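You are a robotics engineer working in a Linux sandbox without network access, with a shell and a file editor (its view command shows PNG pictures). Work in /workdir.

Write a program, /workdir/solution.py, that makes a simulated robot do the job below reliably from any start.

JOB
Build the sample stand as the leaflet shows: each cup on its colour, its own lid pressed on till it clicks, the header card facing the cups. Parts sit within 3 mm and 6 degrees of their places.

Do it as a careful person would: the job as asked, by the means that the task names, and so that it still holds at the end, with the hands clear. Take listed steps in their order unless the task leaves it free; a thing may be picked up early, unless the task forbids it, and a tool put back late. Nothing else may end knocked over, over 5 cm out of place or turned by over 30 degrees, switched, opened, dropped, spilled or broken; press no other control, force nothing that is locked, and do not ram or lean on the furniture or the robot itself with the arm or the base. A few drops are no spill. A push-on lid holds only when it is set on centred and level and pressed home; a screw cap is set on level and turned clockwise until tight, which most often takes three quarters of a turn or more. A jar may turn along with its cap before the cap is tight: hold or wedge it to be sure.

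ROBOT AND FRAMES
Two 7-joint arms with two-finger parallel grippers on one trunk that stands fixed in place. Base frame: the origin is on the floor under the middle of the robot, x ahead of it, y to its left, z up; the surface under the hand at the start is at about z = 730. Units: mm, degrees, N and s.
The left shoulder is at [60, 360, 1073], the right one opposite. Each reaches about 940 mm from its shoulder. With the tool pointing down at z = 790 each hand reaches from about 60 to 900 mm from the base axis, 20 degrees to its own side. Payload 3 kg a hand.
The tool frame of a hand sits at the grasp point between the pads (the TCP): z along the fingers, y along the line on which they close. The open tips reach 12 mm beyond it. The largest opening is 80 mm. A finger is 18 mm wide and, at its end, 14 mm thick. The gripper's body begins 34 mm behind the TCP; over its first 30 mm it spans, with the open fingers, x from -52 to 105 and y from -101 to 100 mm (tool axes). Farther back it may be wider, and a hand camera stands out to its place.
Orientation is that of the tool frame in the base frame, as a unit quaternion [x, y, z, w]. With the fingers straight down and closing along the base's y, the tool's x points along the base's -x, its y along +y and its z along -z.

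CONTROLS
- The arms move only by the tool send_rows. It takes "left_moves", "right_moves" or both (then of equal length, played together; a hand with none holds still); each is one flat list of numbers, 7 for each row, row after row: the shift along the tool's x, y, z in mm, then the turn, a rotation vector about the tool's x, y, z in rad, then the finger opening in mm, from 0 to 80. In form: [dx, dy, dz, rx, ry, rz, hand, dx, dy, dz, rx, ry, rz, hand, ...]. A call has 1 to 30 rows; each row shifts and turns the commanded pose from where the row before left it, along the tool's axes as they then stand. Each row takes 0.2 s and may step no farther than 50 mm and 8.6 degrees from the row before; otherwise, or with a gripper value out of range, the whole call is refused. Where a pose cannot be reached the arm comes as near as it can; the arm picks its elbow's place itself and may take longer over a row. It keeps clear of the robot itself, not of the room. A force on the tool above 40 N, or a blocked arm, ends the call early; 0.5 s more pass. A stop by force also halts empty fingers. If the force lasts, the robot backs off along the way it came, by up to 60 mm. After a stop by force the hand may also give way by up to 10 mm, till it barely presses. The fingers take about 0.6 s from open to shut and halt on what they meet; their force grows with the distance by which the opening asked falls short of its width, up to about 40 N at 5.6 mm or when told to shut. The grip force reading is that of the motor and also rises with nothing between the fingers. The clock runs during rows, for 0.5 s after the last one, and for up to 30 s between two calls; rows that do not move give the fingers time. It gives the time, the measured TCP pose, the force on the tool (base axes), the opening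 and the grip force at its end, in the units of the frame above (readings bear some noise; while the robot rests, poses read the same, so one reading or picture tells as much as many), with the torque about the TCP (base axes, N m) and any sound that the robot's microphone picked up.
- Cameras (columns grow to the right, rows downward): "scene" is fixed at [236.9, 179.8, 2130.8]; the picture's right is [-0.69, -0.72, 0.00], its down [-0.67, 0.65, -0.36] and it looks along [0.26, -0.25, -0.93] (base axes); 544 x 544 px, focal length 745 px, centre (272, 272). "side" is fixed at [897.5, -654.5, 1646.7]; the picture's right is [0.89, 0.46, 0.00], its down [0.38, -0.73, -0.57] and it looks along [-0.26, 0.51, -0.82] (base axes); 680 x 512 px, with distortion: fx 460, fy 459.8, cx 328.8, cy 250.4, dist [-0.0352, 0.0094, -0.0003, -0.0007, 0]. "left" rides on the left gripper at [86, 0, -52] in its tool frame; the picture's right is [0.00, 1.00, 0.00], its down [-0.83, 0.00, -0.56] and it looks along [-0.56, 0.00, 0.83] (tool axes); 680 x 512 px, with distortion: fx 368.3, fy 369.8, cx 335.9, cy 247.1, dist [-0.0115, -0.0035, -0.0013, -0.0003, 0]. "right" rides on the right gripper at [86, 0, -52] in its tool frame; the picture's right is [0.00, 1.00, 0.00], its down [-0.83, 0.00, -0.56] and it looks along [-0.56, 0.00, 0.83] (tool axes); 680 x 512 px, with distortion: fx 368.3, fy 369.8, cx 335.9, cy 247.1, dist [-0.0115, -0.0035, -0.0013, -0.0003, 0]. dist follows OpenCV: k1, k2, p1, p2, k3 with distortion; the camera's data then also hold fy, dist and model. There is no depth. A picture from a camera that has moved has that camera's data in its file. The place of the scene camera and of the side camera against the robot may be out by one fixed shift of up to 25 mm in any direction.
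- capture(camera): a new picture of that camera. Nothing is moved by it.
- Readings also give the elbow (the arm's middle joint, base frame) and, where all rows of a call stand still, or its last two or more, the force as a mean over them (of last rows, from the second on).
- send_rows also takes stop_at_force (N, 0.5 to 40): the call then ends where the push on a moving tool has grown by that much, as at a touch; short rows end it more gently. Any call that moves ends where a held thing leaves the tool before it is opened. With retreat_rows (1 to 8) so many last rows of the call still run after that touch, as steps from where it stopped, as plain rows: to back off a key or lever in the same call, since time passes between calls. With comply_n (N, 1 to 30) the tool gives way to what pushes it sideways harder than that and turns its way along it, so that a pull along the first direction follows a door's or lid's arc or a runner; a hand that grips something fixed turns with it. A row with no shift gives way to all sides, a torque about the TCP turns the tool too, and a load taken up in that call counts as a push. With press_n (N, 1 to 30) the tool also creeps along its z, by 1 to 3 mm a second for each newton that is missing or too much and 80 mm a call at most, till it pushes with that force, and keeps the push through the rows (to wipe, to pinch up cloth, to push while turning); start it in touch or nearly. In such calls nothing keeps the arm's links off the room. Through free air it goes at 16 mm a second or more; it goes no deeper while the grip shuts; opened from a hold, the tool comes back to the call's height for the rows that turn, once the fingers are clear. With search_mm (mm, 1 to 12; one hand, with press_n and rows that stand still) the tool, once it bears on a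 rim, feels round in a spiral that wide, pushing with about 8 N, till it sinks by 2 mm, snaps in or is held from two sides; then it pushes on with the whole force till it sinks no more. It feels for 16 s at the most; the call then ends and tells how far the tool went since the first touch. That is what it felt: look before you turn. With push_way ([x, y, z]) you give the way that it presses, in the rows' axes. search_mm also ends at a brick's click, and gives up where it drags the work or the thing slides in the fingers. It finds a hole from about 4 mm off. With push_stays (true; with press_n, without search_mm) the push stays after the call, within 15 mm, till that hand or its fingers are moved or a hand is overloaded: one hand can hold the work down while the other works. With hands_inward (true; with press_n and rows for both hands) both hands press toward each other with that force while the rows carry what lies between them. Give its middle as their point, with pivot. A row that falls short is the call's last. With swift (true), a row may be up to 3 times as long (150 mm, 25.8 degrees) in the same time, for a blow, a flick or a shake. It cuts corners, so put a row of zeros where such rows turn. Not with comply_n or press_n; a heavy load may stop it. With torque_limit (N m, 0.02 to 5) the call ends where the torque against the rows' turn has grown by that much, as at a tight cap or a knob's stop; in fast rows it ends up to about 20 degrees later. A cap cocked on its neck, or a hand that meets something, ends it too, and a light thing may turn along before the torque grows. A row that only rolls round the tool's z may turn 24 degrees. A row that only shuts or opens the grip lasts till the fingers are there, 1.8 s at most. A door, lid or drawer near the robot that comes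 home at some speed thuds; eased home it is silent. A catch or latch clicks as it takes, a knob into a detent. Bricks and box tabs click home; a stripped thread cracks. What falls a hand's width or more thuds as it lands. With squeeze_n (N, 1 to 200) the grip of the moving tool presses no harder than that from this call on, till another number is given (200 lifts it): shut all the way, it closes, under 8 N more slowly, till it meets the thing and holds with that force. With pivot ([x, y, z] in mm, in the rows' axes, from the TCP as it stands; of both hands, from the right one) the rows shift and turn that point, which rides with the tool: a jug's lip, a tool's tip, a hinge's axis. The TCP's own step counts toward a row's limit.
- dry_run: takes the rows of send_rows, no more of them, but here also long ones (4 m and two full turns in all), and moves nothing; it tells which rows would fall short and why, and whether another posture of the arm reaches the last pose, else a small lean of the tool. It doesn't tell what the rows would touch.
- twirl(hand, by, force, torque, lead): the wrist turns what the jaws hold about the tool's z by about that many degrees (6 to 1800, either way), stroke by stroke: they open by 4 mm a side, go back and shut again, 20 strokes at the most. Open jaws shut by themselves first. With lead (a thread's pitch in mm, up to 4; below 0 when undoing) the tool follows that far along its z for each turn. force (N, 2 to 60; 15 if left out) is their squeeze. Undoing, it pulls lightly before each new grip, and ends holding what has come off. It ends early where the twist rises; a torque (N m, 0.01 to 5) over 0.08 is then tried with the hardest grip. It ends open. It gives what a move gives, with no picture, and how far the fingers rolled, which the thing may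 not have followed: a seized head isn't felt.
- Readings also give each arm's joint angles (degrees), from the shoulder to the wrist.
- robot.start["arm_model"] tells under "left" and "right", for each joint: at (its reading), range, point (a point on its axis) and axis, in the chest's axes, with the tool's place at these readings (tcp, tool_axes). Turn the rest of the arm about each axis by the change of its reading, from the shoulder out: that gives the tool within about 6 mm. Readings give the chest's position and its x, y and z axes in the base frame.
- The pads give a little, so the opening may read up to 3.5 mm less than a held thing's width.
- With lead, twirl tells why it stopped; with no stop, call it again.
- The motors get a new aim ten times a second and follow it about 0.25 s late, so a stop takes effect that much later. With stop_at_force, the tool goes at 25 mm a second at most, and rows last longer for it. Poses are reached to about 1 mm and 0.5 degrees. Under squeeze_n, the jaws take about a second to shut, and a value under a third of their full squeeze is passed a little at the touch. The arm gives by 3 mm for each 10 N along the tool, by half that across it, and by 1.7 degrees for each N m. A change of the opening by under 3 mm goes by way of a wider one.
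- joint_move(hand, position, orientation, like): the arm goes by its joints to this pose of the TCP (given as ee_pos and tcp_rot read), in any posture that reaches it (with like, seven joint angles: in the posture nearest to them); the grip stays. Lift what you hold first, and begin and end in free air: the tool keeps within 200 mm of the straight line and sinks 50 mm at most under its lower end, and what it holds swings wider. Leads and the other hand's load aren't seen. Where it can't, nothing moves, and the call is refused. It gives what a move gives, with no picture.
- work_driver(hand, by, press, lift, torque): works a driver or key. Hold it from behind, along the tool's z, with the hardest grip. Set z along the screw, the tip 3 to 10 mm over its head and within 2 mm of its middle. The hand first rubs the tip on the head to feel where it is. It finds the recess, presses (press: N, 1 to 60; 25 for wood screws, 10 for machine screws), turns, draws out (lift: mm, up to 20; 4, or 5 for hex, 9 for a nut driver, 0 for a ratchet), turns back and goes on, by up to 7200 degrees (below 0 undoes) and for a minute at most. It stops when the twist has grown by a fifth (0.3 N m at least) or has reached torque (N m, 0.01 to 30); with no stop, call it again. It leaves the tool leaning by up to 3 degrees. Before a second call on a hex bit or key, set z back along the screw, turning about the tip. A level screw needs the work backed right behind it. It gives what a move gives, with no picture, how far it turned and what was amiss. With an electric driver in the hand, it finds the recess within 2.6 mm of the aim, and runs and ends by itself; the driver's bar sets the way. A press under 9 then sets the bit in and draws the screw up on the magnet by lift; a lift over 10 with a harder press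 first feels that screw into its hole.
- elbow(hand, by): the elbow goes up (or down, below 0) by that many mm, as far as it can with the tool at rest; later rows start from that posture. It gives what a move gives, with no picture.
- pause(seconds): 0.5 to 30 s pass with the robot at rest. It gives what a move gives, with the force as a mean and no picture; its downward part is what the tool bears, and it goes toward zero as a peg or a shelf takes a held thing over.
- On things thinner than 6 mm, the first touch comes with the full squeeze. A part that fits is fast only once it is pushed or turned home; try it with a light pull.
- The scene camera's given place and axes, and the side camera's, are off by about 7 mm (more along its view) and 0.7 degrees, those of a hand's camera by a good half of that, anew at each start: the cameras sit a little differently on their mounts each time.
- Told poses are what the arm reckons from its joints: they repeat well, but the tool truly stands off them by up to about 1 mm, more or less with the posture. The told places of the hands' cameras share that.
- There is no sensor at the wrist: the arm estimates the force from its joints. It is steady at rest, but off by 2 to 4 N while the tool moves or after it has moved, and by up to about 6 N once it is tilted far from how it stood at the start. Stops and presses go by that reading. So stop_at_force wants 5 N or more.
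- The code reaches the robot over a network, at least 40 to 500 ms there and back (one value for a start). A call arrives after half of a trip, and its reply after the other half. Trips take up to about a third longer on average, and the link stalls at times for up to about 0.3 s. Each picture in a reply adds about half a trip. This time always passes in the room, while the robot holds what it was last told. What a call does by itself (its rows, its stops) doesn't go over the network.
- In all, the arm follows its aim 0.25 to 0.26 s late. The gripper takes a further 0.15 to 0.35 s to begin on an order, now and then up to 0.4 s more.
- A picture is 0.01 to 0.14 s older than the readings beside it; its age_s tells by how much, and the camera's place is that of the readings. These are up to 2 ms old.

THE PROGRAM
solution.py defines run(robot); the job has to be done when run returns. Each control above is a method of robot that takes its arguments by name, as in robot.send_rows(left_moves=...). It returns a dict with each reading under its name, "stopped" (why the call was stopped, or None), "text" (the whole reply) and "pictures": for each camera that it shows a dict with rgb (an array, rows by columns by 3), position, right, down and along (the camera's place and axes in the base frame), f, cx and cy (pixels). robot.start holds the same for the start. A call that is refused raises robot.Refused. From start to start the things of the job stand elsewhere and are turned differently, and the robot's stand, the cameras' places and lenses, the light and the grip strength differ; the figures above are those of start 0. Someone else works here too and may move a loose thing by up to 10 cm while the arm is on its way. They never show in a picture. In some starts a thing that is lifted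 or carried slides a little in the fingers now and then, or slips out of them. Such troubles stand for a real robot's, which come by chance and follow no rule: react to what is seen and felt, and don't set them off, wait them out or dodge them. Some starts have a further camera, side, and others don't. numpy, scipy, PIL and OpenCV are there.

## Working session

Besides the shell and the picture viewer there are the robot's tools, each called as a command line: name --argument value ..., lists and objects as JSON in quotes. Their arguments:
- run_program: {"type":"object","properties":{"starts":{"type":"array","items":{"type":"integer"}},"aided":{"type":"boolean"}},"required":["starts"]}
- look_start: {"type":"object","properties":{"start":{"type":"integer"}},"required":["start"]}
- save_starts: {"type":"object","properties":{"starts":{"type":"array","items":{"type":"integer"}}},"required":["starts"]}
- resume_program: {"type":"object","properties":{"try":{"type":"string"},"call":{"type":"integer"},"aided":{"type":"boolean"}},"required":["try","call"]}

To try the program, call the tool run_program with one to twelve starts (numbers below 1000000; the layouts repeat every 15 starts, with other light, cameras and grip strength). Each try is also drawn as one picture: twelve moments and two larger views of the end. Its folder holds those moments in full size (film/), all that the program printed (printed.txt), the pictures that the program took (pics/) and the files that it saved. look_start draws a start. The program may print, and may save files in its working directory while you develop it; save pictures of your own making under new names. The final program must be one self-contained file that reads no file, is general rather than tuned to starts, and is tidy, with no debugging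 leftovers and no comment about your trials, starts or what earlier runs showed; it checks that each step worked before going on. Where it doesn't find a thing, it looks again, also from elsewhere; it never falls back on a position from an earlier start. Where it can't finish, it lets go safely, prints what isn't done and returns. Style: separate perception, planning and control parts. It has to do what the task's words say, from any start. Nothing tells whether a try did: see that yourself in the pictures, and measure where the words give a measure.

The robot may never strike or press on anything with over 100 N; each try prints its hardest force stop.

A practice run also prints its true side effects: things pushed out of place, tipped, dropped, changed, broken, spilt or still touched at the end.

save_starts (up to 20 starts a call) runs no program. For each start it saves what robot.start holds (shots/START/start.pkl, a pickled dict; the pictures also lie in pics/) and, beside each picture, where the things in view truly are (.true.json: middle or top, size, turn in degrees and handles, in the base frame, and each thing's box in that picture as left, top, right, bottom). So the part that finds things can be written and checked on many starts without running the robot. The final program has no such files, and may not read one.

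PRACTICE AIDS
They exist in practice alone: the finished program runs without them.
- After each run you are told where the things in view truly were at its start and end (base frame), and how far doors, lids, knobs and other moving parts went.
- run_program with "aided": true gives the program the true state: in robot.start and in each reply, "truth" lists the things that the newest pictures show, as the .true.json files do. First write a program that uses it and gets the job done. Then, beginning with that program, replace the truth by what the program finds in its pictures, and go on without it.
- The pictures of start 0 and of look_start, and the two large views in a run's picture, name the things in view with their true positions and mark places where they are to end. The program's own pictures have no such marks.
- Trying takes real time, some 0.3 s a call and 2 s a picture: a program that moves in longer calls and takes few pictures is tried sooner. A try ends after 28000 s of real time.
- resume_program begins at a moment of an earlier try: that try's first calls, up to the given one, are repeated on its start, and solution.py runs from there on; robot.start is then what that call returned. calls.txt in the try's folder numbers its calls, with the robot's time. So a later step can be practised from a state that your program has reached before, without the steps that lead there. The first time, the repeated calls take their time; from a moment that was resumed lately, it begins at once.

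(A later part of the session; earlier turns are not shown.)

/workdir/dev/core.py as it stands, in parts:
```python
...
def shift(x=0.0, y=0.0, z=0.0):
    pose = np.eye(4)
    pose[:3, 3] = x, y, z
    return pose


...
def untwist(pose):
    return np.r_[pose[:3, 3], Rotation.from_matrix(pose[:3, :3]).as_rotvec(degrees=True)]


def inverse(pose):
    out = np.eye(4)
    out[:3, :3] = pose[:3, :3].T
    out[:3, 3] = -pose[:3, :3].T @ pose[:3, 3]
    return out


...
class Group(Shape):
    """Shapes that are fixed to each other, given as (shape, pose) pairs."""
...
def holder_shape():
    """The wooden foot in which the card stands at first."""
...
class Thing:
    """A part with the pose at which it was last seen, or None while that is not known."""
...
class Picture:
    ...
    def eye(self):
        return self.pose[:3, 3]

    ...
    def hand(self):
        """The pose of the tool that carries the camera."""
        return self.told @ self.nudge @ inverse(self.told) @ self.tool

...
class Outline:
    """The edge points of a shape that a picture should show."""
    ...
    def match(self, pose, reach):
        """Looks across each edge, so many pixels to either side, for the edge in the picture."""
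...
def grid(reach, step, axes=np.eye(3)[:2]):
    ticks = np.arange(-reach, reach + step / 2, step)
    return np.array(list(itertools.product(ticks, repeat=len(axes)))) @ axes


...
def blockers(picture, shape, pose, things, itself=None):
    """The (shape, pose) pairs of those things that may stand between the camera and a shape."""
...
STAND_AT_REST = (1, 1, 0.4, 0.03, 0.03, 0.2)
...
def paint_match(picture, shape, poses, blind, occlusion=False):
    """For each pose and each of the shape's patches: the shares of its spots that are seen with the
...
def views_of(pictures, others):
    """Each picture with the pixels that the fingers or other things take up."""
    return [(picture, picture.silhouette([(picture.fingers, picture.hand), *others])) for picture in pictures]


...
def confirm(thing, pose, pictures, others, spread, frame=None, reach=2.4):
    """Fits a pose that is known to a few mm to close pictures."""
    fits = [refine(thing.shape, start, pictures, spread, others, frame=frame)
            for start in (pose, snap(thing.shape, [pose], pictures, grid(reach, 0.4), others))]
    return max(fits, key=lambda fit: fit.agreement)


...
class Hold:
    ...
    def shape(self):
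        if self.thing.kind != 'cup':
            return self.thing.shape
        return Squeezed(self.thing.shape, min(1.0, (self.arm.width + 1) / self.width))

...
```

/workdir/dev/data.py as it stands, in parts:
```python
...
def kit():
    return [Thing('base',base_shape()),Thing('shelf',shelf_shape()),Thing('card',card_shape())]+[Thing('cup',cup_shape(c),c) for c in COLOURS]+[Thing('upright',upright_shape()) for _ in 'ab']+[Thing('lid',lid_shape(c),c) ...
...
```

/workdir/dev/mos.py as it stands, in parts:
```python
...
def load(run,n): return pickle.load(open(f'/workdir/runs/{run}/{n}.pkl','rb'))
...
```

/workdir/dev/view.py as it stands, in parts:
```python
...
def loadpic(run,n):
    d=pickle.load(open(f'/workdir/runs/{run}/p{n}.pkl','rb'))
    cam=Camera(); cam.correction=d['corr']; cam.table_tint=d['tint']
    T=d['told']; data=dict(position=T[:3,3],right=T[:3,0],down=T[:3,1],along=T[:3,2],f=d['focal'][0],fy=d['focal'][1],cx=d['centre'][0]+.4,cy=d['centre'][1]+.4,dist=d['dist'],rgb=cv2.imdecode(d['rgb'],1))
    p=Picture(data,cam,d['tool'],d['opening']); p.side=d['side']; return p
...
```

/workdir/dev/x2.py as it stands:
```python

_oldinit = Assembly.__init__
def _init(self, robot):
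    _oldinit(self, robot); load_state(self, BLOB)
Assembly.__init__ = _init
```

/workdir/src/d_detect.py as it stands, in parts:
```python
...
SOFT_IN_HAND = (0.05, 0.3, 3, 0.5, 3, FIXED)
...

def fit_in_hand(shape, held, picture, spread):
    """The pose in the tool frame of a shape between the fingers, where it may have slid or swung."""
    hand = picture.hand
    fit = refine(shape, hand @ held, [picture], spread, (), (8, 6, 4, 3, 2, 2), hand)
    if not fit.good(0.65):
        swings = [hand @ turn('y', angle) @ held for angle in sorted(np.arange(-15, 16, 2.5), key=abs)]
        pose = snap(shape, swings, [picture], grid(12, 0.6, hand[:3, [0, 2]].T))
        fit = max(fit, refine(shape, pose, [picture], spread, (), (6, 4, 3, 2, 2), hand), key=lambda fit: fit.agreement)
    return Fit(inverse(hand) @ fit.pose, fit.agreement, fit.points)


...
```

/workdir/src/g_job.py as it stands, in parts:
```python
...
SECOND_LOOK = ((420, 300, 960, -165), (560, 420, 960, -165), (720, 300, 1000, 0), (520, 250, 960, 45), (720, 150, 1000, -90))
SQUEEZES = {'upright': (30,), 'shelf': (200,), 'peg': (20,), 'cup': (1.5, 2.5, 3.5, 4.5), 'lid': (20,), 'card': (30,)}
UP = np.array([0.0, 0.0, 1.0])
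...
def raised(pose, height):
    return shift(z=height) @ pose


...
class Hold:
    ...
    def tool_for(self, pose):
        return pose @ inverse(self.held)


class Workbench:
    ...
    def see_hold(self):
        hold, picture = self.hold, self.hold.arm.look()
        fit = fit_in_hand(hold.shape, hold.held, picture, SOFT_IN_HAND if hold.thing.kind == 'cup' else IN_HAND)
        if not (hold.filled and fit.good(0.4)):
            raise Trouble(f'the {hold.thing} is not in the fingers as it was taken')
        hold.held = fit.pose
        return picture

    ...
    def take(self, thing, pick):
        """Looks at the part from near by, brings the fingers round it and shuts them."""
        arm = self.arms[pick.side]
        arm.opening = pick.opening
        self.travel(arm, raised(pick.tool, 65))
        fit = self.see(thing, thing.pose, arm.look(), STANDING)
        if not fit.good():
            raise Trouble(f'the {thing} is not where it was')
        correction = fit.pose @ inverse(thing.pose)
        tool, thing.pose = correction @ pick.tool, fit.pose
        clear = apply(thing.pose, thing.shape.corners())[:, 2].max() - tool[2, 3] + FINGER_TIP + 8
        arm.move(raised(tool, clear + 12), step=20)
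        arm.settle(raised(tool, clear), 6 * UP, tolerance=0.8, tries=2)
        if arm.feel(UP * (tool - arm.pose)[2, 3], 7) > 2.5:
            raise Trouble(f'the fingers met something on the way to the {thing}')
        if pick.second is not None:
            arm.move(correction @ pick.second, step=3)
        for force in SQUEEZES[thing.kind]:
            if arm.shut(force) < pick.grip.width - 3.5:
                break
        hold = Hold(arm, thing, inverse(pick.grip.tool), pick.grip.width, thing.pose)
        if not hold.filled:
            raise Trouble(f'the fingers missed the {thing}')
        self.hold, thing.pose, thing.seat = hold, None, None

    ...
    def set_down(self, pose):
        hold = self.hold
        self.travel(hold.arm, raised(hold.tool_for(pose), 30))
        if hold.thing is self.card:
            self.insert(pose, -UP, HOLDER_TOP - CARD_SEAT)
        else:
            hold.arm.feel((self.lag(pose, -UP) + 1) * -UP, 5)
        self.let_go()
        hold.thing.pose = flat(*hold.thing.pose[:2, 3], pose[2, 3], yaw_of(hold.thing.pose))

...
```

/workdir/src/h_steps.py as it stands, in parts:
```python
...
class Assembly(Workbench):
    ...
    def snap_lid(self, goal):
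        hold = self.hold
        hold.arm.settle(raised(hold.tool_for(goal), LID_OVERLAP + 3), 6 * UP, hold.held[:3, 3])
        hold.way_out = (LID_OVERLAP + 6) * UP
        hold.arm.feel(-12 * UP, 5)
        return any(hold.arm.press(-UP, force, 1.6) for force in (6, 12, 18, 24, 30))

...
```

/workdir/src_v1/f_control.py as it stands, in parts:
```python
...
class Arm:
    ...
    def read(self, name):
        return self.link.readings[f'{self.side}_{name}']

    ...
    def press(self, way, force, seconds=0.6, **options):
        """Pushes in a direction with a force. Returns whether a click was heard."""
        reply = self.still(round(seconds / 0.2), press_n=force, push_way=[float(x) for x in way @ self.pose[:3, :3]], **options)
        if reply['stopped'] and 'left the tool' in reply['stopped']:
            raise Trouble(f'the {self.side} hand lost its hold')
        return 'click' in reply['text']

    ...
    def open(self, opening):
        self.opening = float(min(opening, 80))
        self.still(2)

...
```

View /workdir/runs/019_start8/film.png

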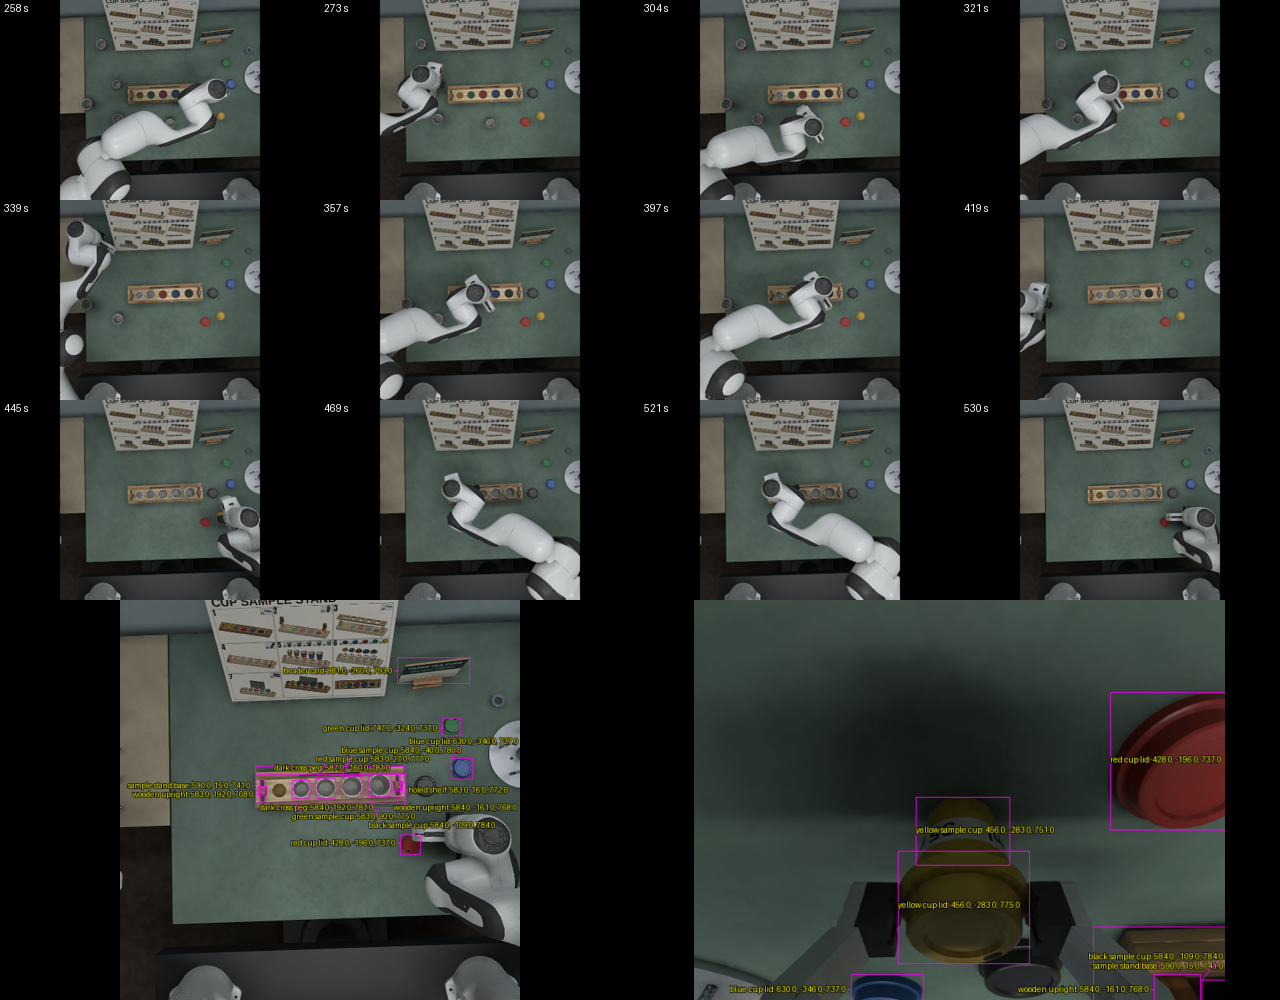

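```bash
cd /workdir; for r in 014 015 016 017 018; do echo "== $r"; grep -v -E "settle|see |hand |rel|seat|STATE" runs/${r}_start8/printed.txt | cut -c1-200 | head -45; done
```

```text
== 014
[c0 p0 137s] PICK yellow cup left cost 0.0 at [645. 269. 769.] lean 0 roll -51 -38 w 40.8 55 to [581. 147.]
[c6 p1 146s]   feel short -0.57 F [-0.1  0.   1.7]
[c7 p1 150s]   shut 34.3 5.3
Traceback (most recent call last):
  File "solution.py", line 1710, in run
  File "solution.py", line 1621, in place_cup
  File "solution.py", line 1553, in hover
    self.see_hold(hold, picture)
    ~~~~~~~~~~~~~^^^^^^^^^^^^^^^
  File "solution.py", line 1500, in see_hold
    raise Trouble(f'the {hold.thing} is not in the fingers')
<run_path>.Trouble: the yellow cup is not in the fingers
== 015
[c0 p0 1s] PICK yellow cup left cost 0.0 at [645. 269. 769.] lean 0 roll -51 -38 w 40.8 55 to [581. 147.]
[c5 p1 8s]   feel short -0.09 F [0.9 0.4 1.9]
[c6 p1 10s]   shut 35.5 7.6
[c9 p2 18s]     width 32.0
Traceback (most recent call last):
  File "solution.py", line 1738, in run
  File "solution.py", line 1642, in place_cup
  File "solution.py", line 1574, in hover
    self.see_hold(hold, picture)
    ~~~~~~~~~~~~~^^^^^^^^^^^^^^^
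  File "solution.py", line 1707, in _see
    try: return _oldsee(self, hold, *a, **k)
                ~~~~~~~^^^^^^^^^^^^^^^^^^^^^
  File "solution.py", line 1521, in see_hold
    raise Trouble(f'the {hold.thing} is not in the fingers')
<run_path>.Trouble: the yellow cup is not in the fingers
== 016
[c4 p0 15s] yellow cup 200 40 40.5 40.5 1.2
[c6 p1 20s]   send_rows {'squeeze_n': 200} stopped in row 2 (left hand): the held thing left the tool; the commanded pose is now the measured one
[c7 p1 25s] yellow cup 200 37 35.4 37.2 3.4
[c9 p2 28s]   send_rows {'squeeze_n': 200} heard: crack | stopped in row 4 (left hand): the held thing left the tool; the commanded pose is now the measured one
[c10 p2 32s] yellow cup 200 34 27.7 34.3 1.0
[c12 p3 35s]   send_rows {'squeeze_n': 200} stopped in row 3 (left hand): the held thing left the tool; the commanded pose is now the measured one
[c13 p3 39s] yellow cup 200 31 31.3 30.9 0.6
[c16 p4 44s] yellow cup 200 50 50.0 50.0 0.0
[c19 p5 55s] yellow cup 2 0 26.9 27.7 3.5
[c22 p6 63s] yellow cup 6 0 27.7 27.7 4.1
[c25 p7 72s] yellow cup 10 0 26.2 25.2 9.2
[c28 p8 79s] yellow cup 200 50 50.2 50.2 0.0
[c34 p9 96s] black cup 200 54 54.2 54.2 0.2
[c36 p10 100s]   send_rows {'squeeze_n': 200} stopped in row 3 (left hand): the held thing left the tool; the commanded pose is now the measured one
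[c37 p10 103s] black cup 200 51 50.8 51.2 0.9
[c39 p11 106s]   send_rows {'squeeze_n': 200} heard: crack | stopped in row 3 (left hand): the held thing left the tool; the commanded pose is now the measured one
[c40 p11 110s] black cup 200 48 47.8 48.5 1.8
[c42 p12 113s]   send_rows {'squeeze_n': 200} stopped in row 3 (left hand): the held thing left the tool; the commanded pose is now the measured one
[c43 p12 117s] black cup 200 45 43.5 45.6 2.4
[c46 p13 122s] black cup 200 66 65.5 65.5 0.1
[c49 p14 131s] black cup 4 0 44.4 44.0 2.6
[c52 p15 140s] black cup 10 0 41.3 37.7 8.1
[c55 p16 150s] black cup 16 0 32.6 24.0 14.5
[c58 p17 156s] black cup 200 66 66.1 66.1 0.1
== 017
[c3 p0 12s]   send_rows {'squeeze_n': 1} stopped in row 2 (left hand): the held thing left the tool; the commanded pose is now the measured one
[c18 p2 55s]   send_rows {} heard: crack
[c18 p2 55s] yellow cup 1:38.6>35.9(2.6) 2:35.9>35.9(2.7) 3:35.9>35.9(2.6) 4:35.9>35.9(2.5) 5:34.2>34.2(4.0) 6:34.2>34.2(4.2) 8:33.0>30.9(5.7)
[c36 p2 106s]   send_rows {} heard: crack
[c36 p2 106s] green cup 2:38.9>39.8(3.1) 3:39.8>39.8(2.9) 4:39.8>39.8(2.6) 5:38.9>38.9(3.0) 6:38.2>38.2(3.5) 8:36.7>36.2(5.8) 10:35.2>32.1(7.5)
[c52 p2 152s]   send_rows {} heard: crack
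[c52 p2 152s] red cup 3:42.5>42.3(3.8) 4:42.3>42.3(3.8) 5:42.3>42.3(4.1) 6:42.3>42.3(3.5) 8:41.1>41.1(5.0) 10:39.3>36.4(7.7)
[c64 p2 190s]   send_rows {} heard: crack
[c64 p2 190s] blue cup 5:45.2>44.2(3.3) 6:43.5>43.5(3.5) 8:41.5>40.5(6.0) 10:38.9>36.7(7.2)
[c82 p2 243s]   send_rows {} heard: crack
[c82 p2 243s] black cup 1:53.0>53.0(1.1) 2:51.9>51.9(1.1) 3:51.9>51.9(1.0) 4:51.0>49.1(1.9) 5:47.9>46.9(3.4) 6:46.2>45.7(4.1) 8:44.5>41.5(5.7)
== 018
[c0 p0 1s] PICK yellow cup left cost 0.0 at [645. 269. 769.] lean 0 roll -51 -38 w 40.8 55 to [581. 147.]
[c6 p1 12s]   feel short 0.31 F [-0.4  0.1  1.1]
[c7 p1 16s]   send_rows {'squeeze_n': 1.5} stopped in row 2 (left hand): the held thing left the tool; the commanded pose is now the measured one
[c9 p1 21s]   shut 35.4 2.9
[c12 p2 30s]     width 35.4
[c16 p2 39s]   feel short -0.02 F [ 1.1 -1.4  1.2]
[c20 p3 46s] PICK green cup left cost 0.0 at [432.  -6. 773.] lean 0 roll -31 -47 w 45.4 59 to [583.  89.]
[c25 p4 55s]   feel short 0.41 F [ 1.8 -1.1  1.6]
[c27 p4 59s]   shut 42.2 1.2
[c30 p5 70s]     width 42.2
[c32 p5 76s]   feel short 0.48 F [0.6 0.1 1.9]
[c36 p6 82s] PICK red cup left cost 2.4 at [863. 346. 777.] lean 8 roll 14 16 w 50.0 64 to [583.  26.]
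[c42 p7 94s]   feel short -0.3 F [ 1.4 -1.3  0.9]
[c44 p7 99s]   shut 47.8 1.0
[c47 p8 112s]     width 47.6
[c49 p8 116s]   feel short 0.26 F [ 0.8 -1.3  1.1]
[c53 p9 122s] PICK blue cup left cost 0.2 at [462. 263. 782.] lean 0 roll -62 -37 w 52.8 67 to [584. -41.]
[c58 p10 130s]   feel short 0.29 F [ 0.7 -0.4  1.2]
[c60 p10 135s]   shut 50.3 2.3
[c61 p10 137s]   send_rows {} stopped in row 4 (left hand): the held thing left the tool; the commanded pose is now the measured one
Traceback (most recent call last):
  File "solution.py", line 1745, in run
  File "solution.py", line 1646, in place_cup
  File "solution.py", line 1562, in fetch
    return self.pick(plans[0]), inverse(self.base.pose) @ plans[0].target
           ~~~~~~~~~^^^^^^^^^^
  File "solution.py", line 1724, in _pick
    return _oldpick(self, plan, *a, **k)
  File "solution.py", line 1546, in pick
    arm.slide(25 * UP, step=8)
    ~~~~~~~~~^^^^^^^^^^^^^^^^^
  File "solution.py", line 1350, in slide
    raise Trouble(f'the {self.side} arm was stopped: {stopped}')
<run_path>.Trouble: the left arm was stopped: stopped in row 4 (left hand): the held thing left the tool; the commanded pose is now the measured one
```

```bash
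cd /workdir; python3 - <<'EOF'
def sub(p, a, b, n=1):
    s=open(p).read(); assert a in s, (p, a); open(p,'w').write(s.replace(a,b) if n==0 else s.replace(a,b,n))
sub('src/f_control.py', "return 'click' in reply['text']", "return any(sound in reply['text'] for sound in ('click', 'snap'))")
sub('src/d_detect.py', "def fit_in_hand(shape, held, picture, spread):", "def fit_in_hand(shape, held, picture, others, spread):")
sub('src/d_detect.py', "[picture], spread, (), (8, 6, 4, 3, 2, 2), hand)", "[picture], spread, others, (8, 6, 4, 3, 2, 2), hand)")
sub('src/d_detect.py', "grid(12, 0.6, hand[:3, [0, 2]].T))", "grid(12, 0.6, hand[:3, [0, 2]].T), others)")
sub('src/d_detect.py', "[picture], spread, (), (6, 4, 3, 2, 2), hand)", "[picture], spread, others, (6, 4, 3, 2, 2), hand)")
sub('src/g_job.py', "        fit = fit_in_hand(hold.shape, hold.held, picture, SOFT_IN_HAND", "        others = blockers(picture, hold.thing.shape, hold.pose, self.things)\n        fit = fit_in_hand(hold.shape, hold.held, picture, others, SOFT_IN_HAND")
sub('src/g_job.py', "(1.5, 2.5, 3.5, 4.5)", "(1.5, 2.2, 2.9, 3.6, 4.3)")
sub('src/g_job.py', "pick.grip.width - 3.5", "pick.grip.width - 3")
sub('src/g_job.py', "raised(hold.tool_for(pose), 30))", "raised(hold.tool_for(pose), 60))")
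sub('src/h_steps.py', "for force in (6, 12, 18, 24, 30))", "for force in (14, 22, 30))")
sub('src/h_steps.py', "force, 1.6)", "force, 1.2)")
EOF
python3 dev/blob.py runs/019_start8/state_107.pkl > dev/b.py; dev/build.sh dev/log.py dev/b.py dev/x2.py; sed -n '238,246p' runs/019_start8/calls.txt | cut -c1-150
```

```text
238 430.0 s capture
239 432.1 s send_rows
240 433.5 s send_rows
241 434.6 s send_rows
242 434.8 s capture
243 439.9 s send_rows
244 445.0 s send_rows
245 445.2 s capture
246 446.5 s send_rows
```

resume_program --try "019_start8" --call 242

```text
start 8: the program ran to its end; ended at 952 s after 246 calls; force stops 1, the hardest at 40 N; side effects: none; picture: runs/020_start8/film.png
truly, at the start (base frame, mm): sample stand base middle [589.0, 15.0, 741.0], turned -90.0 degrees; holed shelf middle [703.0, -22.0, 734.0], turned -90.0 degrees; wooden upright middle [781.0, 161.0, 758.0], turned -78.0 degrees; dark cross peg middle [782.0, 91.0, 734.0], turned -96.0 degrees; wooden upright middle [658.0, 367.0, 758.0], turned 100.0 degrees; dark cross peg middle [778.0, -195.0, 734.0], turned 178.0 degrees; header card middle [881.0, -260.0, 793.0], turned -85.0 degrees; yellow sample cup middle [645.0, 269.0, 751.0], turned -175.0 degrees; green sample cup middle [431.0, -6.0, 753.0], turned 155.0 degrees; red sample cup middle [863.0, 345.0, 755.0], turned -24.0 degrees; blue sample cup middle [462.0, 263.0, 758.0], turned -75.0 degrees; black sample cup middle [545.0, 422.0, 762.0], turned -43.0 degrees; yellow cup lid middle [459.0, -282.0, 737.0], turned -125.0 degrees; green cup lid middle [747.0, -324.0, 737.0], turned 67.0 degrees; red cup lid middle [428.0, -196.0, 737.0], turned -117.0 degrees; blue cup lid middle [630.0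, -346.0, 737.0], turned 89.0 degrees
truly, at the end (base frame, mm): sample stand base middle [590.0, 15.0, 741.0], turned -90.0 degrees; holed shelf middle [583.0, 14.0, 772.0], turned -90.0 degrees; wooden upright middle [582.0, 190.0, 768.0], turned -90.0 degrees; dark cross peg middle [585.0, -161.0, 781.0], turned -90.0 degrees; wooden upright middle [583.0, -161.0, 768.0], turned 90.0 degrees; dark cross peg middle [584.0, 191.0, 781.0], turned -90.0 degrees; header card middle [881.0, -260.0, 793.0], turned -85.0 degrees; yellow sample cup middle [582.0, 146.0, 773.0], turned -173.0 degrees; green sample cup middle [583.0, 88.0, 775.0], turned 156.0 degrees; red sample cup middle [583.0, 25.0, 777.0], turned -53.0 degrees; blue sample cup middle [655.0, -336.0, 754.0], turned -86.0 degrees; black sample cup middle [583.0, -111.0, 784.0], turned -54.0 degrees; yellow cup lid middle [582.0, 146.0, 797.0], turned -122.0 degrees; green cup lid middle [583.0, 88.0, 802.0], turned 61.0 degrees; red cup lid middle [583.0, 25.0, 805.0], turned -116.0 degrees; blue cup lid middle [625.0, -342.0, 759.0], turned 88.0 degrees
89.9))
[c211 p69 788s]   find card 2.47 (array([ 881.7, -259.7,  735.7]), np.float64(-85.0))
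[c211 p69 788s]   find blue lid 0.32 (array([ 639.2, -342.2,  729.6]), np.float64(0.1))
[c211 p69 789s]   find black lid 1.93 (array([ 583.3, -244.4,  729.6]), np.float64(0.1))
[c211 p69 792s] STATE 211
[c211 p69 792s] TAKE blue lid right cost 0.0 at [ 639. -342.  742.] lean 0 roll 14 w 55.8 70  
[c212 p69 806s]   send_rows {} stops so far: 1, the hardest at 40 N
[c213 p70 807s]   see blue lid agree 0.19/155 moved [ 0.98  2.33 -0.02 -0.   -0.    0.  ]
Trouble: the blue lid is not where it was.
[c214 p70 811s]   send_rows {} stops so far: 1, the hardest at 40 N
[c215 p70 812s]   send_rows {} stops so far: 1, the hardest at 40 N
[c217 p71 815s]   send_rows {} stops so far: 1, the hardest at 40 N
[c219 p72 818s]   send_rows {} stops so far: 1, the hardest at 40 N
[c221 p73 822s]   send_rows {} stops so far: 1, the hardest at 40 N
[c223 p74 827s]   send_rows {} stops so far: 1, the hardest at 40 N
[c225 p75 830s]   send_rows {} stops so far: 1, the hardest at 40 N
[c227 p76 834s]   send_rows {} stops so far: 1, the hardest at 40 N
[c229 p77 840s]   send_rows {} stops so far: 1, the hardest at 40 N
[c230 p77 842s]   send_rows {} stops so far: 1, the hardest at 40 N
[c232 p78 846s]   send_rows {} stops so far: 1, the hardest at 40 N
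[c234 p79 849s]   send_rows {} stops so far: 1, the hardest at 40 N
[c236 p80 854s]   send_rows {} stops so far: 1, the hardest at 40 N
[c238 p81 858s]   send_rows {} stops so far: 1, the hardest at 40 N
[c240 p82 862s]   send_rows {} stops so far: 1, the hardest at 40 N
[c242 p83 866s]   send_rows {} stops so far: 1, the hardest at 40 N
[c243 p84 877s]   find stand 0.0 (array([589.7,  15. , 729.5]), np.float64(-89.9))
[c243 p84 877s]   find card 2.45 (array([ 881.7, -259.4,  735.6]), np.float64(-85.0))
[c243 p84 878s]   find blue lid 0.31 (array([ 639.7, -337.4,  729.5]), np.float64(0.2))
[c243 p84 879s]   find black lid 2.0 (array([ 583.1, -244.4,  729.5]), np.float64(-0.1))
[c243 p84 882s] STATE 243
[c243 p84 883s] TAKE blue lid right cost 0.0 at [ 640. -338.  742.] lean 0 roll 13 w 55.8 70  
[c244 p84 894s]   send_rows {} stops so far: 1, the hardest at 40 N
[c245 p85 895s]   see blue lid agree 0.25/155 moved [ 2.34  2.02 -0.01 -0.    0.    0.  ]
Trouble: the blue lid is not where it was.
[c246 p85 898s]   send_rows {} stops so far: 1, the hardest at 40 N
Stopped: the blue lid is not where it was.
Not in place: blue lid, black lid, card.
```

```bash
cd /workdir; cut -c1-220 runs/020_start8/printed.txt | grep -v "settle" | grep -v "stops so far: 1, the hardest at 40 N$" | head -130
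```

```text
[c0 p0 215s] TAKE yellow lid right cost 0.0 at [ 459. -281.  743.] lean 0 roll 48 w 43.8 58  
[c3 p1 224s]   see yellow lid agree 0.91/159 moved [ 0.08  0.01 -0.15 -0.    0.   -0.  ]
[c6 p1 228s]   feel short 0.23 F [-1.1 -0.9  0.9]
[c7 p1 229s]   shut 43.7 19.0
[c10 p2 239s]   hand yellow lid agree 0.76/135 moved [ 0.47 -0.05  0.35  0.14 -0.11 -0.  ]
[c10 p2 239s]     width 43.5
[c10 p2 239s]   see stand agree 0.76/439 moved [-0.12 -0.97 -0.15  0.01 -0.    0.02]
[c17 p2 249s]   send_rows {'stop_at_force': 5} stopped in row 3 (right hand): touch
[c17 p2 249s]   feel short 5.1 F [-2.1 -1.3  0.9]
[c18 p2 252s]   send_rows {'press_n': 14} heard: snap
[c18 p2 252s]   press 14 True [581.9 148.2 801.6] F [-4.9 -3.1 14. ] w 43.9
[c19 p3 254s]   hand yellow lid agree 0.81/137 moved [ 0.01  0.1  -0.49  0.06  0.19  0.  ]
[c19 p3 254s]     width 43.9
[c19 p3 254s]   see stand agree 0.50/407 moved [-0.01 -0.13 -0.04  0.   -0.   -0.06]
[c19 p3 254s]   misfit yellow lid 0.67 [-0.03 -0.22 -0.58 -0.09 -0.11  0.11]
[c23 p4 261s]   see yellow lid agree 0.81/159 moved [-0.11 -0.1   0.09  0.29  0.28 -0.  ]
[c23 p4 261s]   misfit yellow lid 0.69 [-0.14 -0.32 -0.49  0.2   0.17  0.11]
[c23 p4 261s] STATE 23
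[c23 p4 261s] TAKE green lid right cost 0.0 at [ 747. -324.  743.] lean 0 roll 27 w 48.4 62  
[c25 p5 265s]   see green lid agree 0.82/157 moved [-0.08  0.23  0.03  0.    0.    0.  ]
[c28 p5 268s]   feel short -0.15 F [ 0.1 -1.3  2.7]
[c29 p5 269s]   shut 48.1 17.6
[c32 p6 278s]   hand green lid agree 0.74/137 moved [ 0.03  0.11 -0.57 -0.01 -0.33  0.  ]
[c32 p6 278s]     width 48.1
[c32 p6 279s]   see stand agree 0.64/459 moved [-0.45  0.17 -0.1  -0.   -0.   -0.02]
[c39 p6 289s]   send_rows {'stop_at_force': 5} stopped in row 4 (right hand): touch
[c39 p6 289s]   feel short 5.7 F [-0.2 -1.1  0.6]
[c40 p6 294s]   send_rows {'press_n': 14} heard: snap
[c40 p6 294s]   press 14 True [582.8  90.2 805. ] F [-2.7 -1.5 11.4] w 47.9
[c41 p7 296s]   hand green lid agree 0.79/134 moved [ 0.14 -0.08 -1.05  0.    0.15 -0.  ]
[c41 p7 296s]     width 47.9
[c41 p7 296s]   see stand agree 0.54/396 moved [ 0.01  0.08  0.02 -0.   -0.01  0.07]
[c41 p7 296s]   misfit green lid 0.85 [ 0.3  -0.49 -0.44 -0.22 -0.36  0.02]
[c45 p8 305s]   see green lid agree 0.71/155 moved [ 0.21 -0.44 -0.46 -0.17  0.16 -0.  ]
[c45 p8 305s]   misfit green lid 1.52 [ 0.51 -0.93 -0.9  -0.39 -0.2   0.02]
[c45 p8 305s] STATE 45
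[c45 p8 305s] TAKE red lid right cost 0.0 at [ 428. -196.  743.] lean 0 roll 6 w 53.4 67  
[c47 p9 310s]   see red lid agree 0.85/155 moved [ 0.12  0.49 -0.26 -0.    0.   -0.  ]
[c50 p9 315s]   send_rows {'stop_at_force': 7} stopped in row 6 (right hand): touch
[c50 p9 315s]   feel short 0.14 F [-0.1 -0.3  0.7]
[c51 p9 318s]   shut 52.5 17.2
[c54 p10 328s]   hand red lid agree 0.78/135 moved [ 0.82  0.02  0.14  0.14 -0.16 -0.  ]
[c54 p10 328s]     width 52.5
[c54 p10 328s]   see stand agree 0.66/553 moved [-0.19  0.12 -0.28  0.    0.01  0.07]
[c59 p10 339s]   send_rows {'stop_at_force': 5} stopped in row 4 (right hand): touch
[c59 p10 339s]   feel short 6.1 F [-0.4  0.1  1.5]
[c60 p10 345s]   send_rows {'press_n': 14} heard: snap
[c60 p10 345s]   press 14 True [583.3  28.8 807.8] F [-2.  -2.5 12.8] w 52.7
[c61 p11 347s]   hand red lid agree 0.80/137 moved [ 0.22 -0.09 -1.79 -0.27 -0.11 -0.  ]
[c61 p11 347s]     width 52.7
[c61 p11 348s]   see stand agree 0.55/348 moved [ 0.15  0.01  0.07 -0.    0.   -0.09]
[c61 p11 348s]   misfit red lid 1.23 [ 1.16 -0.35 -0.13  0.15 -0.16  0.22]
[c65 p12 358s]   see red lid agree 0.78/153 moved [-0.43  0.3  -0.51 -0.64  0.19 -0.  ]
[c65 p12 358s]   misfit red lid 1.14 [ 0.73 -0.05 -0.64 -0.49  0.03  0.22]
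[c65 p12 358s] STATE 65
[c65 p12 358s] TAKE blue lid right cost 0.0 at [ 630. -346.  743.] lean 0 roll 13 w 55.8 70  
[c67 p13 363s]   see blue lid agree 0.86/155 moved [-0.09  0.44 -0.21 -0.    0.   -0.  ]
[c70 p13 367s]   feel short 0.39 F [-1.4 -1.2  1.2]
[c71 p13 370s]   shut 55.4 17.7
[c74 p14 379s]   hand blue lid agree 0.73/139 moved [-0.34 -0.02  0.12 -0.03 -0.32  0.  ]
[c74 p14 379s]     width 55.4
[c74 p14 380s]   see stand agree 0.63/601 moved [-0.04 -0.03  0.08 -0.01  0.01  0.12]
[c81 p14 392s]   send_rows {'stop_at_force': 5} heard: snap | stopped in row 3 (right hand): touch
[c81 p14 392s]   feel short 6.3 F [-0.7 -1.7 -0.4]
[c82 p14 397s]   press 14 False [583.4 -39.7 814.2] F [-2.1 -1.9 14. ] w 55.3
[c83 p14 403s]   press 22 False [583.5 -39.6 814.1] F [-5.  -3.3 20.7] w 55.3
[c84 p14 409s]   press 30 False [583.8 -39.5 814.1] F [-9.4 -4.9 28.4] w 55.3
[c85 p15 411s]   hand blue lid agree 0.87/137 moved [ 0.31  0.03 -1.95 -0.04  0.03 -0.  ]
[c85 p15 411s]     width 55.3
[c85 p15 411s]   see stand agree 0.66/369 moved [-0.34  0.49  0.14 -0.    0.01 -0.09]
[c88 p16 422s]   hand blue lid agree 0.75/137 moved [ 0.08  0.01  0.01  0.05 -0.1   0.  ]
[c88 p16 422s]     width 55.3
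[c88 p16 422s]   see stand agree 0.46/531 moved [ 0.81 -1.07  0.05  0.    0.01 -0.06]
[c90 p16 428s]   send_rows {'stop_at_force': 5} stops so far: 1, the hardest at 40 N | stopped in row 3 (right hand): the force on the tool passed its limit at 40 N (the readings are from after the stop); the commanded p
Trouble: the right arm was stopped: stopped in row 3 (right hand): the force on the tool passed its limit at 40 N (the readings are from after the stop); the commanded pose is now the measured one.
[c94 p16 446s]   send_rows {'stop_at_force': 5} stops so far: 1, the hardest at 40 N | stopped in row 11 (right hand): touch
[c94 p16 446s]   feel short 25.8 F [-0.9 -0.3  0.3]
[c127 p30 531s]   find stand 0.04 (array([561.7,  15.9, 729.8]), np.float64(-99.2))
[c127 p30 532s]   find card 2.5 (array([ 881.3, -259.6,  735.9]), np.float64(-85.1))
[c127 p30 532s]   find blue lid 0.41 (array([ 639.9, -337.8,  729.8]), np.float64(0.0))
[c127 p30 533s]   find black lid 2.18 (array([ 583.2, -244.5,  729.8]), np.float64(-0.2))
[c127 p30 537s] STATE 127
[c127 p30 537s] TAKE blue lid right cost 0.0 at [ 640. -338.  742.] lean 0 roll 13 w 55.8 70  
[c129 p31 553s]   see blue lid agree 0.24/154 moved [-0.74  1.59  0.02 -0.    0.   -0.  ]
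Trouble: the blue lid is not where it was.
[c159 p45 622s]   find stand 0.0 (array([589.6,  14.5, 729.7]), np.float64(-89.9))
[c159 p45 623s]   find card 2.54 (array([ 881.4, -259.6,  735.8]), np.float64(-85.1))
[c159 p45 623s]   find blue lid 0.24 (array([ 637.6, -335.4,  729.7]), np.float64(0.0))
[c159 p45 624s]   find black lid 2.0 (array([ 583.3, -244.5,  729.7]), np.float64(-0.4))
[c181 p55 699s]   find stand 0.44 (array([589.6,  14.6, 729.7]), np.float64(-89.9))
[c181 p55 702s]   find blue lid 0.21 (array([ 640.2, -338. ,  729.7]), np.float64(-0.0))
[c181 p55 709s] STATE 181
Trouble: the blue lid is not to be seen.
[c211 p69 787s]   find stand 0.0 (array([589.4,  14.6, 729.6]), np.float64(-89.9))
[c211 p69 788s]   find card 2.47 (array([ 881.7, -259.7,  735.7]), np.float64(-85.0))
[c211 p69 788s]   find blue lid 0.32 (array([ 639.2, -342.2,  729.6]), np.float64(0.1))
[c211 p69 789s]   find black lid 1.93 (array([ 583.3, -244.4,  729.6]), np.float64(0.1))
[c211 p69 792s] STATE 211
[c211 p69 792s] TAKE blue lid right cost 0.0 at [ 639. -342.  742.] lean 0 roll 14 w 55.8 70  
[c213 p70 807s]   see blue lid agree 0.19/155 moved [ 0.98  2.33 -0.02 -0.   -0.    0.  ]
Trouble: the blue lid is not where it was.
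[c243 p84 877s]   find stand 0.0 (array([589.7,  15. , 729.5]), np.float64(-89.9))
[c243 p84 877s]   find card 2.45 (array([ 881.7, -259.4,  735.6]), np.float64(-85.0))
[c243 p84 878s]   find blue lid 0.31 (array([ 639.7, -337.4,  729.5]), np.float64(0.2))
[c243 p84 879s]   find black lid 2.0 (array([ 583.1, -244.4,  729.5]), np.float64(-0.1))
[c243 p84 882s] STATE 243
[c243 p84 883s] TAKE blue lid right cost 0.0 at [ 640. -338.  742.] lean 0 roll 13 w 55.8 70  
[c245 p85 895s]   see blue lid agree 0.25/155 moved [ 2.34  2.02 -0.01 -0.    0.    0.  ]
Trouble: the blue lid is not where it was.
Stopped: the blue lid is not where it was.
Not in place: blue lid, black lid, card.
```

View /workdir/runs/020_start8/film.png

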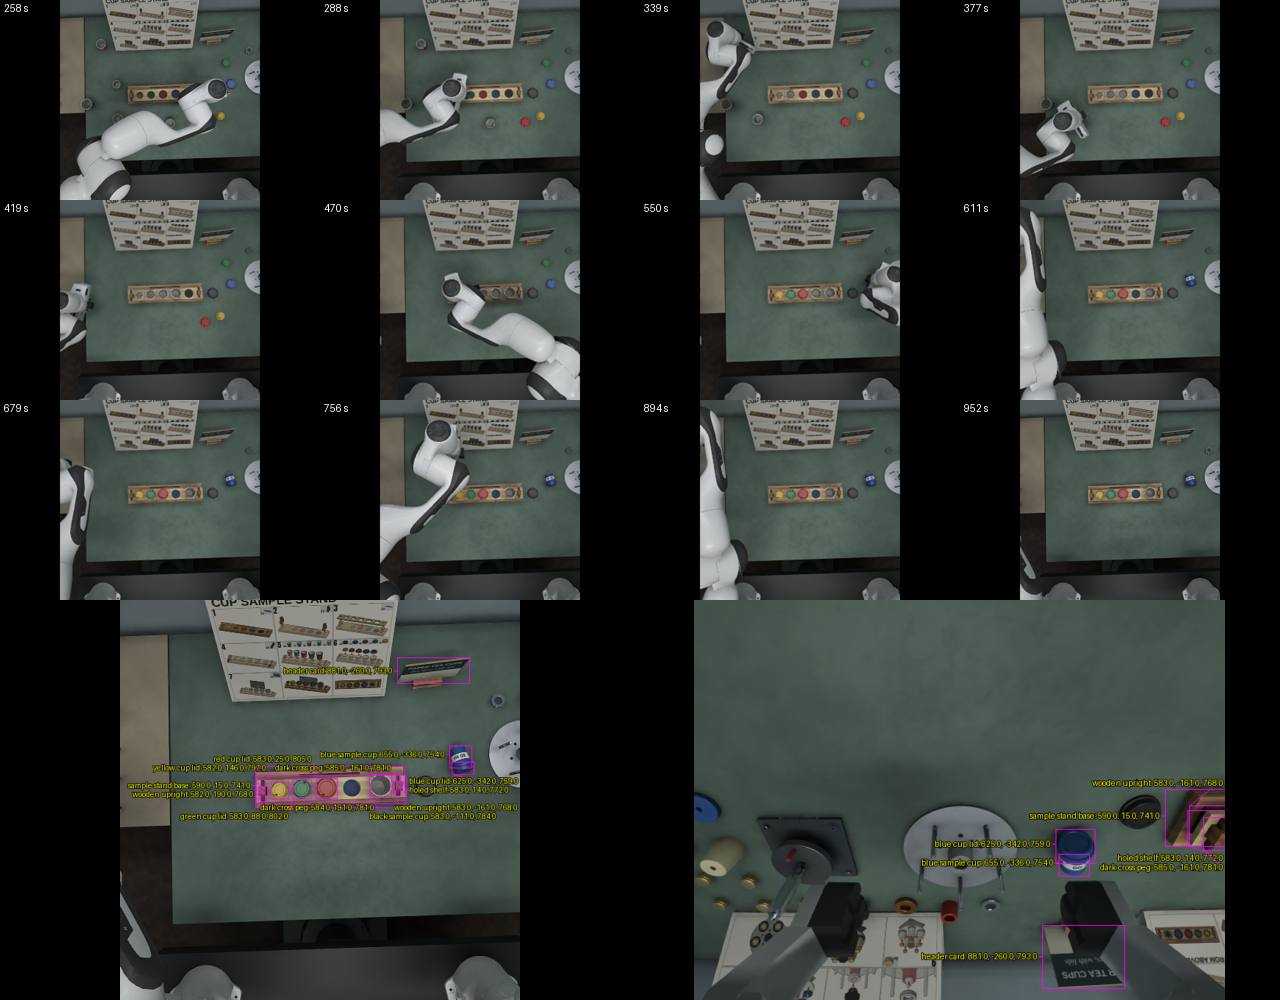

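```bash
cd /workdir; grep -E "^\[c(8[5-9]|9[0-4]) " runs/020_start8/printed.txt | cut -c1-200; cd dev; cat > t12.py <<'EOF'
from view import *
run='020_start8'
S=pickle.load(open(f'/workdir/runs/{run}/state_65.pkl','rb'))
things=kit()+[Thing('holder',holder_shape())]
for t,(p,s) in zip(things,S['poses']): t.pose,t.seat=p,s
things[6].seat=None
pics=[loadpic(run,n) for n in range(17,31)]
st=Thing('stand',Group([(things[0].shape,np.eye(4))]+[(t.shape,t.seat) for t in things if t.seat is not None]),pose=things[0].pose)
print([(t,len(s)) for t,s,w in st.shape.patches])
for p,blind in views_of(pics,[]):
    r,w=paint_match(p,st.shape,[st.pose],blind,True); o=Outline(p,st.shape,st.pose)
    print(len(o), round(o.match(st.pose,2.5).hit.mean(),2) if len(o) else None, round((r+w).mean(),2), (r/(r+w+1e-9))[0].round(1))
for p in pics:
    f=confirm(st,st.pose,[p],[],STAND_AT_REST); print(round(f.agreement,2),f.points,end=' | ')
f=confirm(st,st.pose,pics,[],STAND_AT_REST); print(f.agreement,f.points,untwist(inverse(st.pose)@f.pose))
f=confirm(st,shift(20,10)@st.pose,pics,[],STAND_AT_REST); print(f.agreement,f.points)
f=confirm(st,shift(0,40)@st.pose,pics,[],STAND_AT_REST); print(f.agreement,f.points)
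EOF
python3 t12.py; python3 view.py 020_start8 3 7 11 15
```

```text
[c85 p15 411s]   hand blue lid agree 0.87/137 moved [ 0.31  0.03 -1.95 -0.04  0.03 -0.  ]
[c85 p15 411s]     width 55.3
[c85 p15 411s]   see stand agree 0.66/369 moved [-0.34  0.49  0.14 -0.    0.01 -0.09]
[c88 p16 422s]   hand blue lid agree 0.75/137 moved [ 0.08  0.01  0.01  0.05 -0.1   0.  ]
[c88 p16 422s]     width 55.3
[c88 p16 422s]   see stand agree 0.46/531 moved [ 0.81 -1.07  0.05  0.    0.01 -0.06]
[c89 p16 425s]   settle [-0.03  0.21  0.48 -0.06  0.23  0.14]
[c90 p16 428s]   send_rows {'stop_at_force': 5} stops so far: 1, the hardest at 40 N | stopped in row 3 (right hand): the force on the tool passed its limit at 40 N (the readings are from after the st
[c91 p16 432s]   send_rows {} stops so far: 1, the hardest at 40 N
[c92 p16 434s]   send_rows {'comply_n': 4} stops so far: 1, the hardest at 40 N
[c93 p16 442s]   send_rows {} stops so far: 1, the hardest at 40 N
[c94 p16 446s]   send_rows {'stop_at_force': 5} stops so far: 1, the hardest at 40 N | stopped in row 11 (right hand): touch
[c94 p16 446s]   feel short 25.8 F [-0.9 -0.3  0.3]
[('blue', 8), ('wood', 39), ('shelf', 30), ('paper', 22), ('wood', 6), ('wood', 6), ('yellow', 22), ('green', 22), ('red', 22), ('peg', 12), ('peg', 10)]
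878 0.51 0.4 [0.  1.  0.8 0.  1.  0.  1.  1.  0.  0.9 0. ]
1866 0.56 1.0 [0.7 1.  0.8 1.  1.  0.8 0.9 1.  1.  1.  1. ]
1034 0.37 0.55 [0.5 1.  0.7 0.  1.  0.  1.  0.8 0.9 1.  0. ]
193 0.5 0.06 [0. 1. 0. 0. 0. 0. 0. 0. 0. 1. 0.]
1135 0.74 0.52 [0.  1.  1.  1.  1.  0.  0.7 0.  0.  0.6 1. ]
1705 0.62 0.71 [0.  1.  0.7 1.  1.  0.  1.  1.  1.  0.7 0. ]
1922 0.56 1.0 [0.7 1.  0.9 1.  1.  0.2 0.9 1.  0.9 0.6 1. ]
685 0.75 0.39 [0.5 1.  1.  1.  0.  1.  0.  0.  0.  0.  0.7]
1902 0.68 1.0 [0.5 1.  1.  1.  0.7 1.  1.  1.  0.8 0.6 0.6]
914 0.6 0.46 [0.4 1.  0.7 1.  0.  0.7 0.  1.  1.  0.  1. ]
82 0.33 0.0 [0. 1. 0. 0. 0. 0. 0. 0. 0. 0. 0.]
1017 0.78 0.57 [0.  1.  0.8 0.  0.3 1.  0.8 0.6 0.  0.5 0.9]
1651 0.81 0.91 [0.  1.  0.9 1.  0.3 1.  1.  0.7 0.9 0.  0.9]
1744 0.63 0.83 [0.7 1.  0.9 1.  0.  0.8 0.9 0.9 0.9 0.  1. ]
0.74 873 | 0.85 1864 | 0.7 1048 | 0.59 196 | 0.8 1161 | 0.76 1700 | 0.78 1900 | 0.88 689 | 0.89 1899 | 0.77 915 | 0.84 86 | 0.83 1021 | 0.88 1657 | 0.86 1756 | 0.8071907154821728 16716 [ 1.54  0.35  0.4   0.09 -0.02 -0.14]
0.3003209029545203 18074
0.4349748621963777 16509
```

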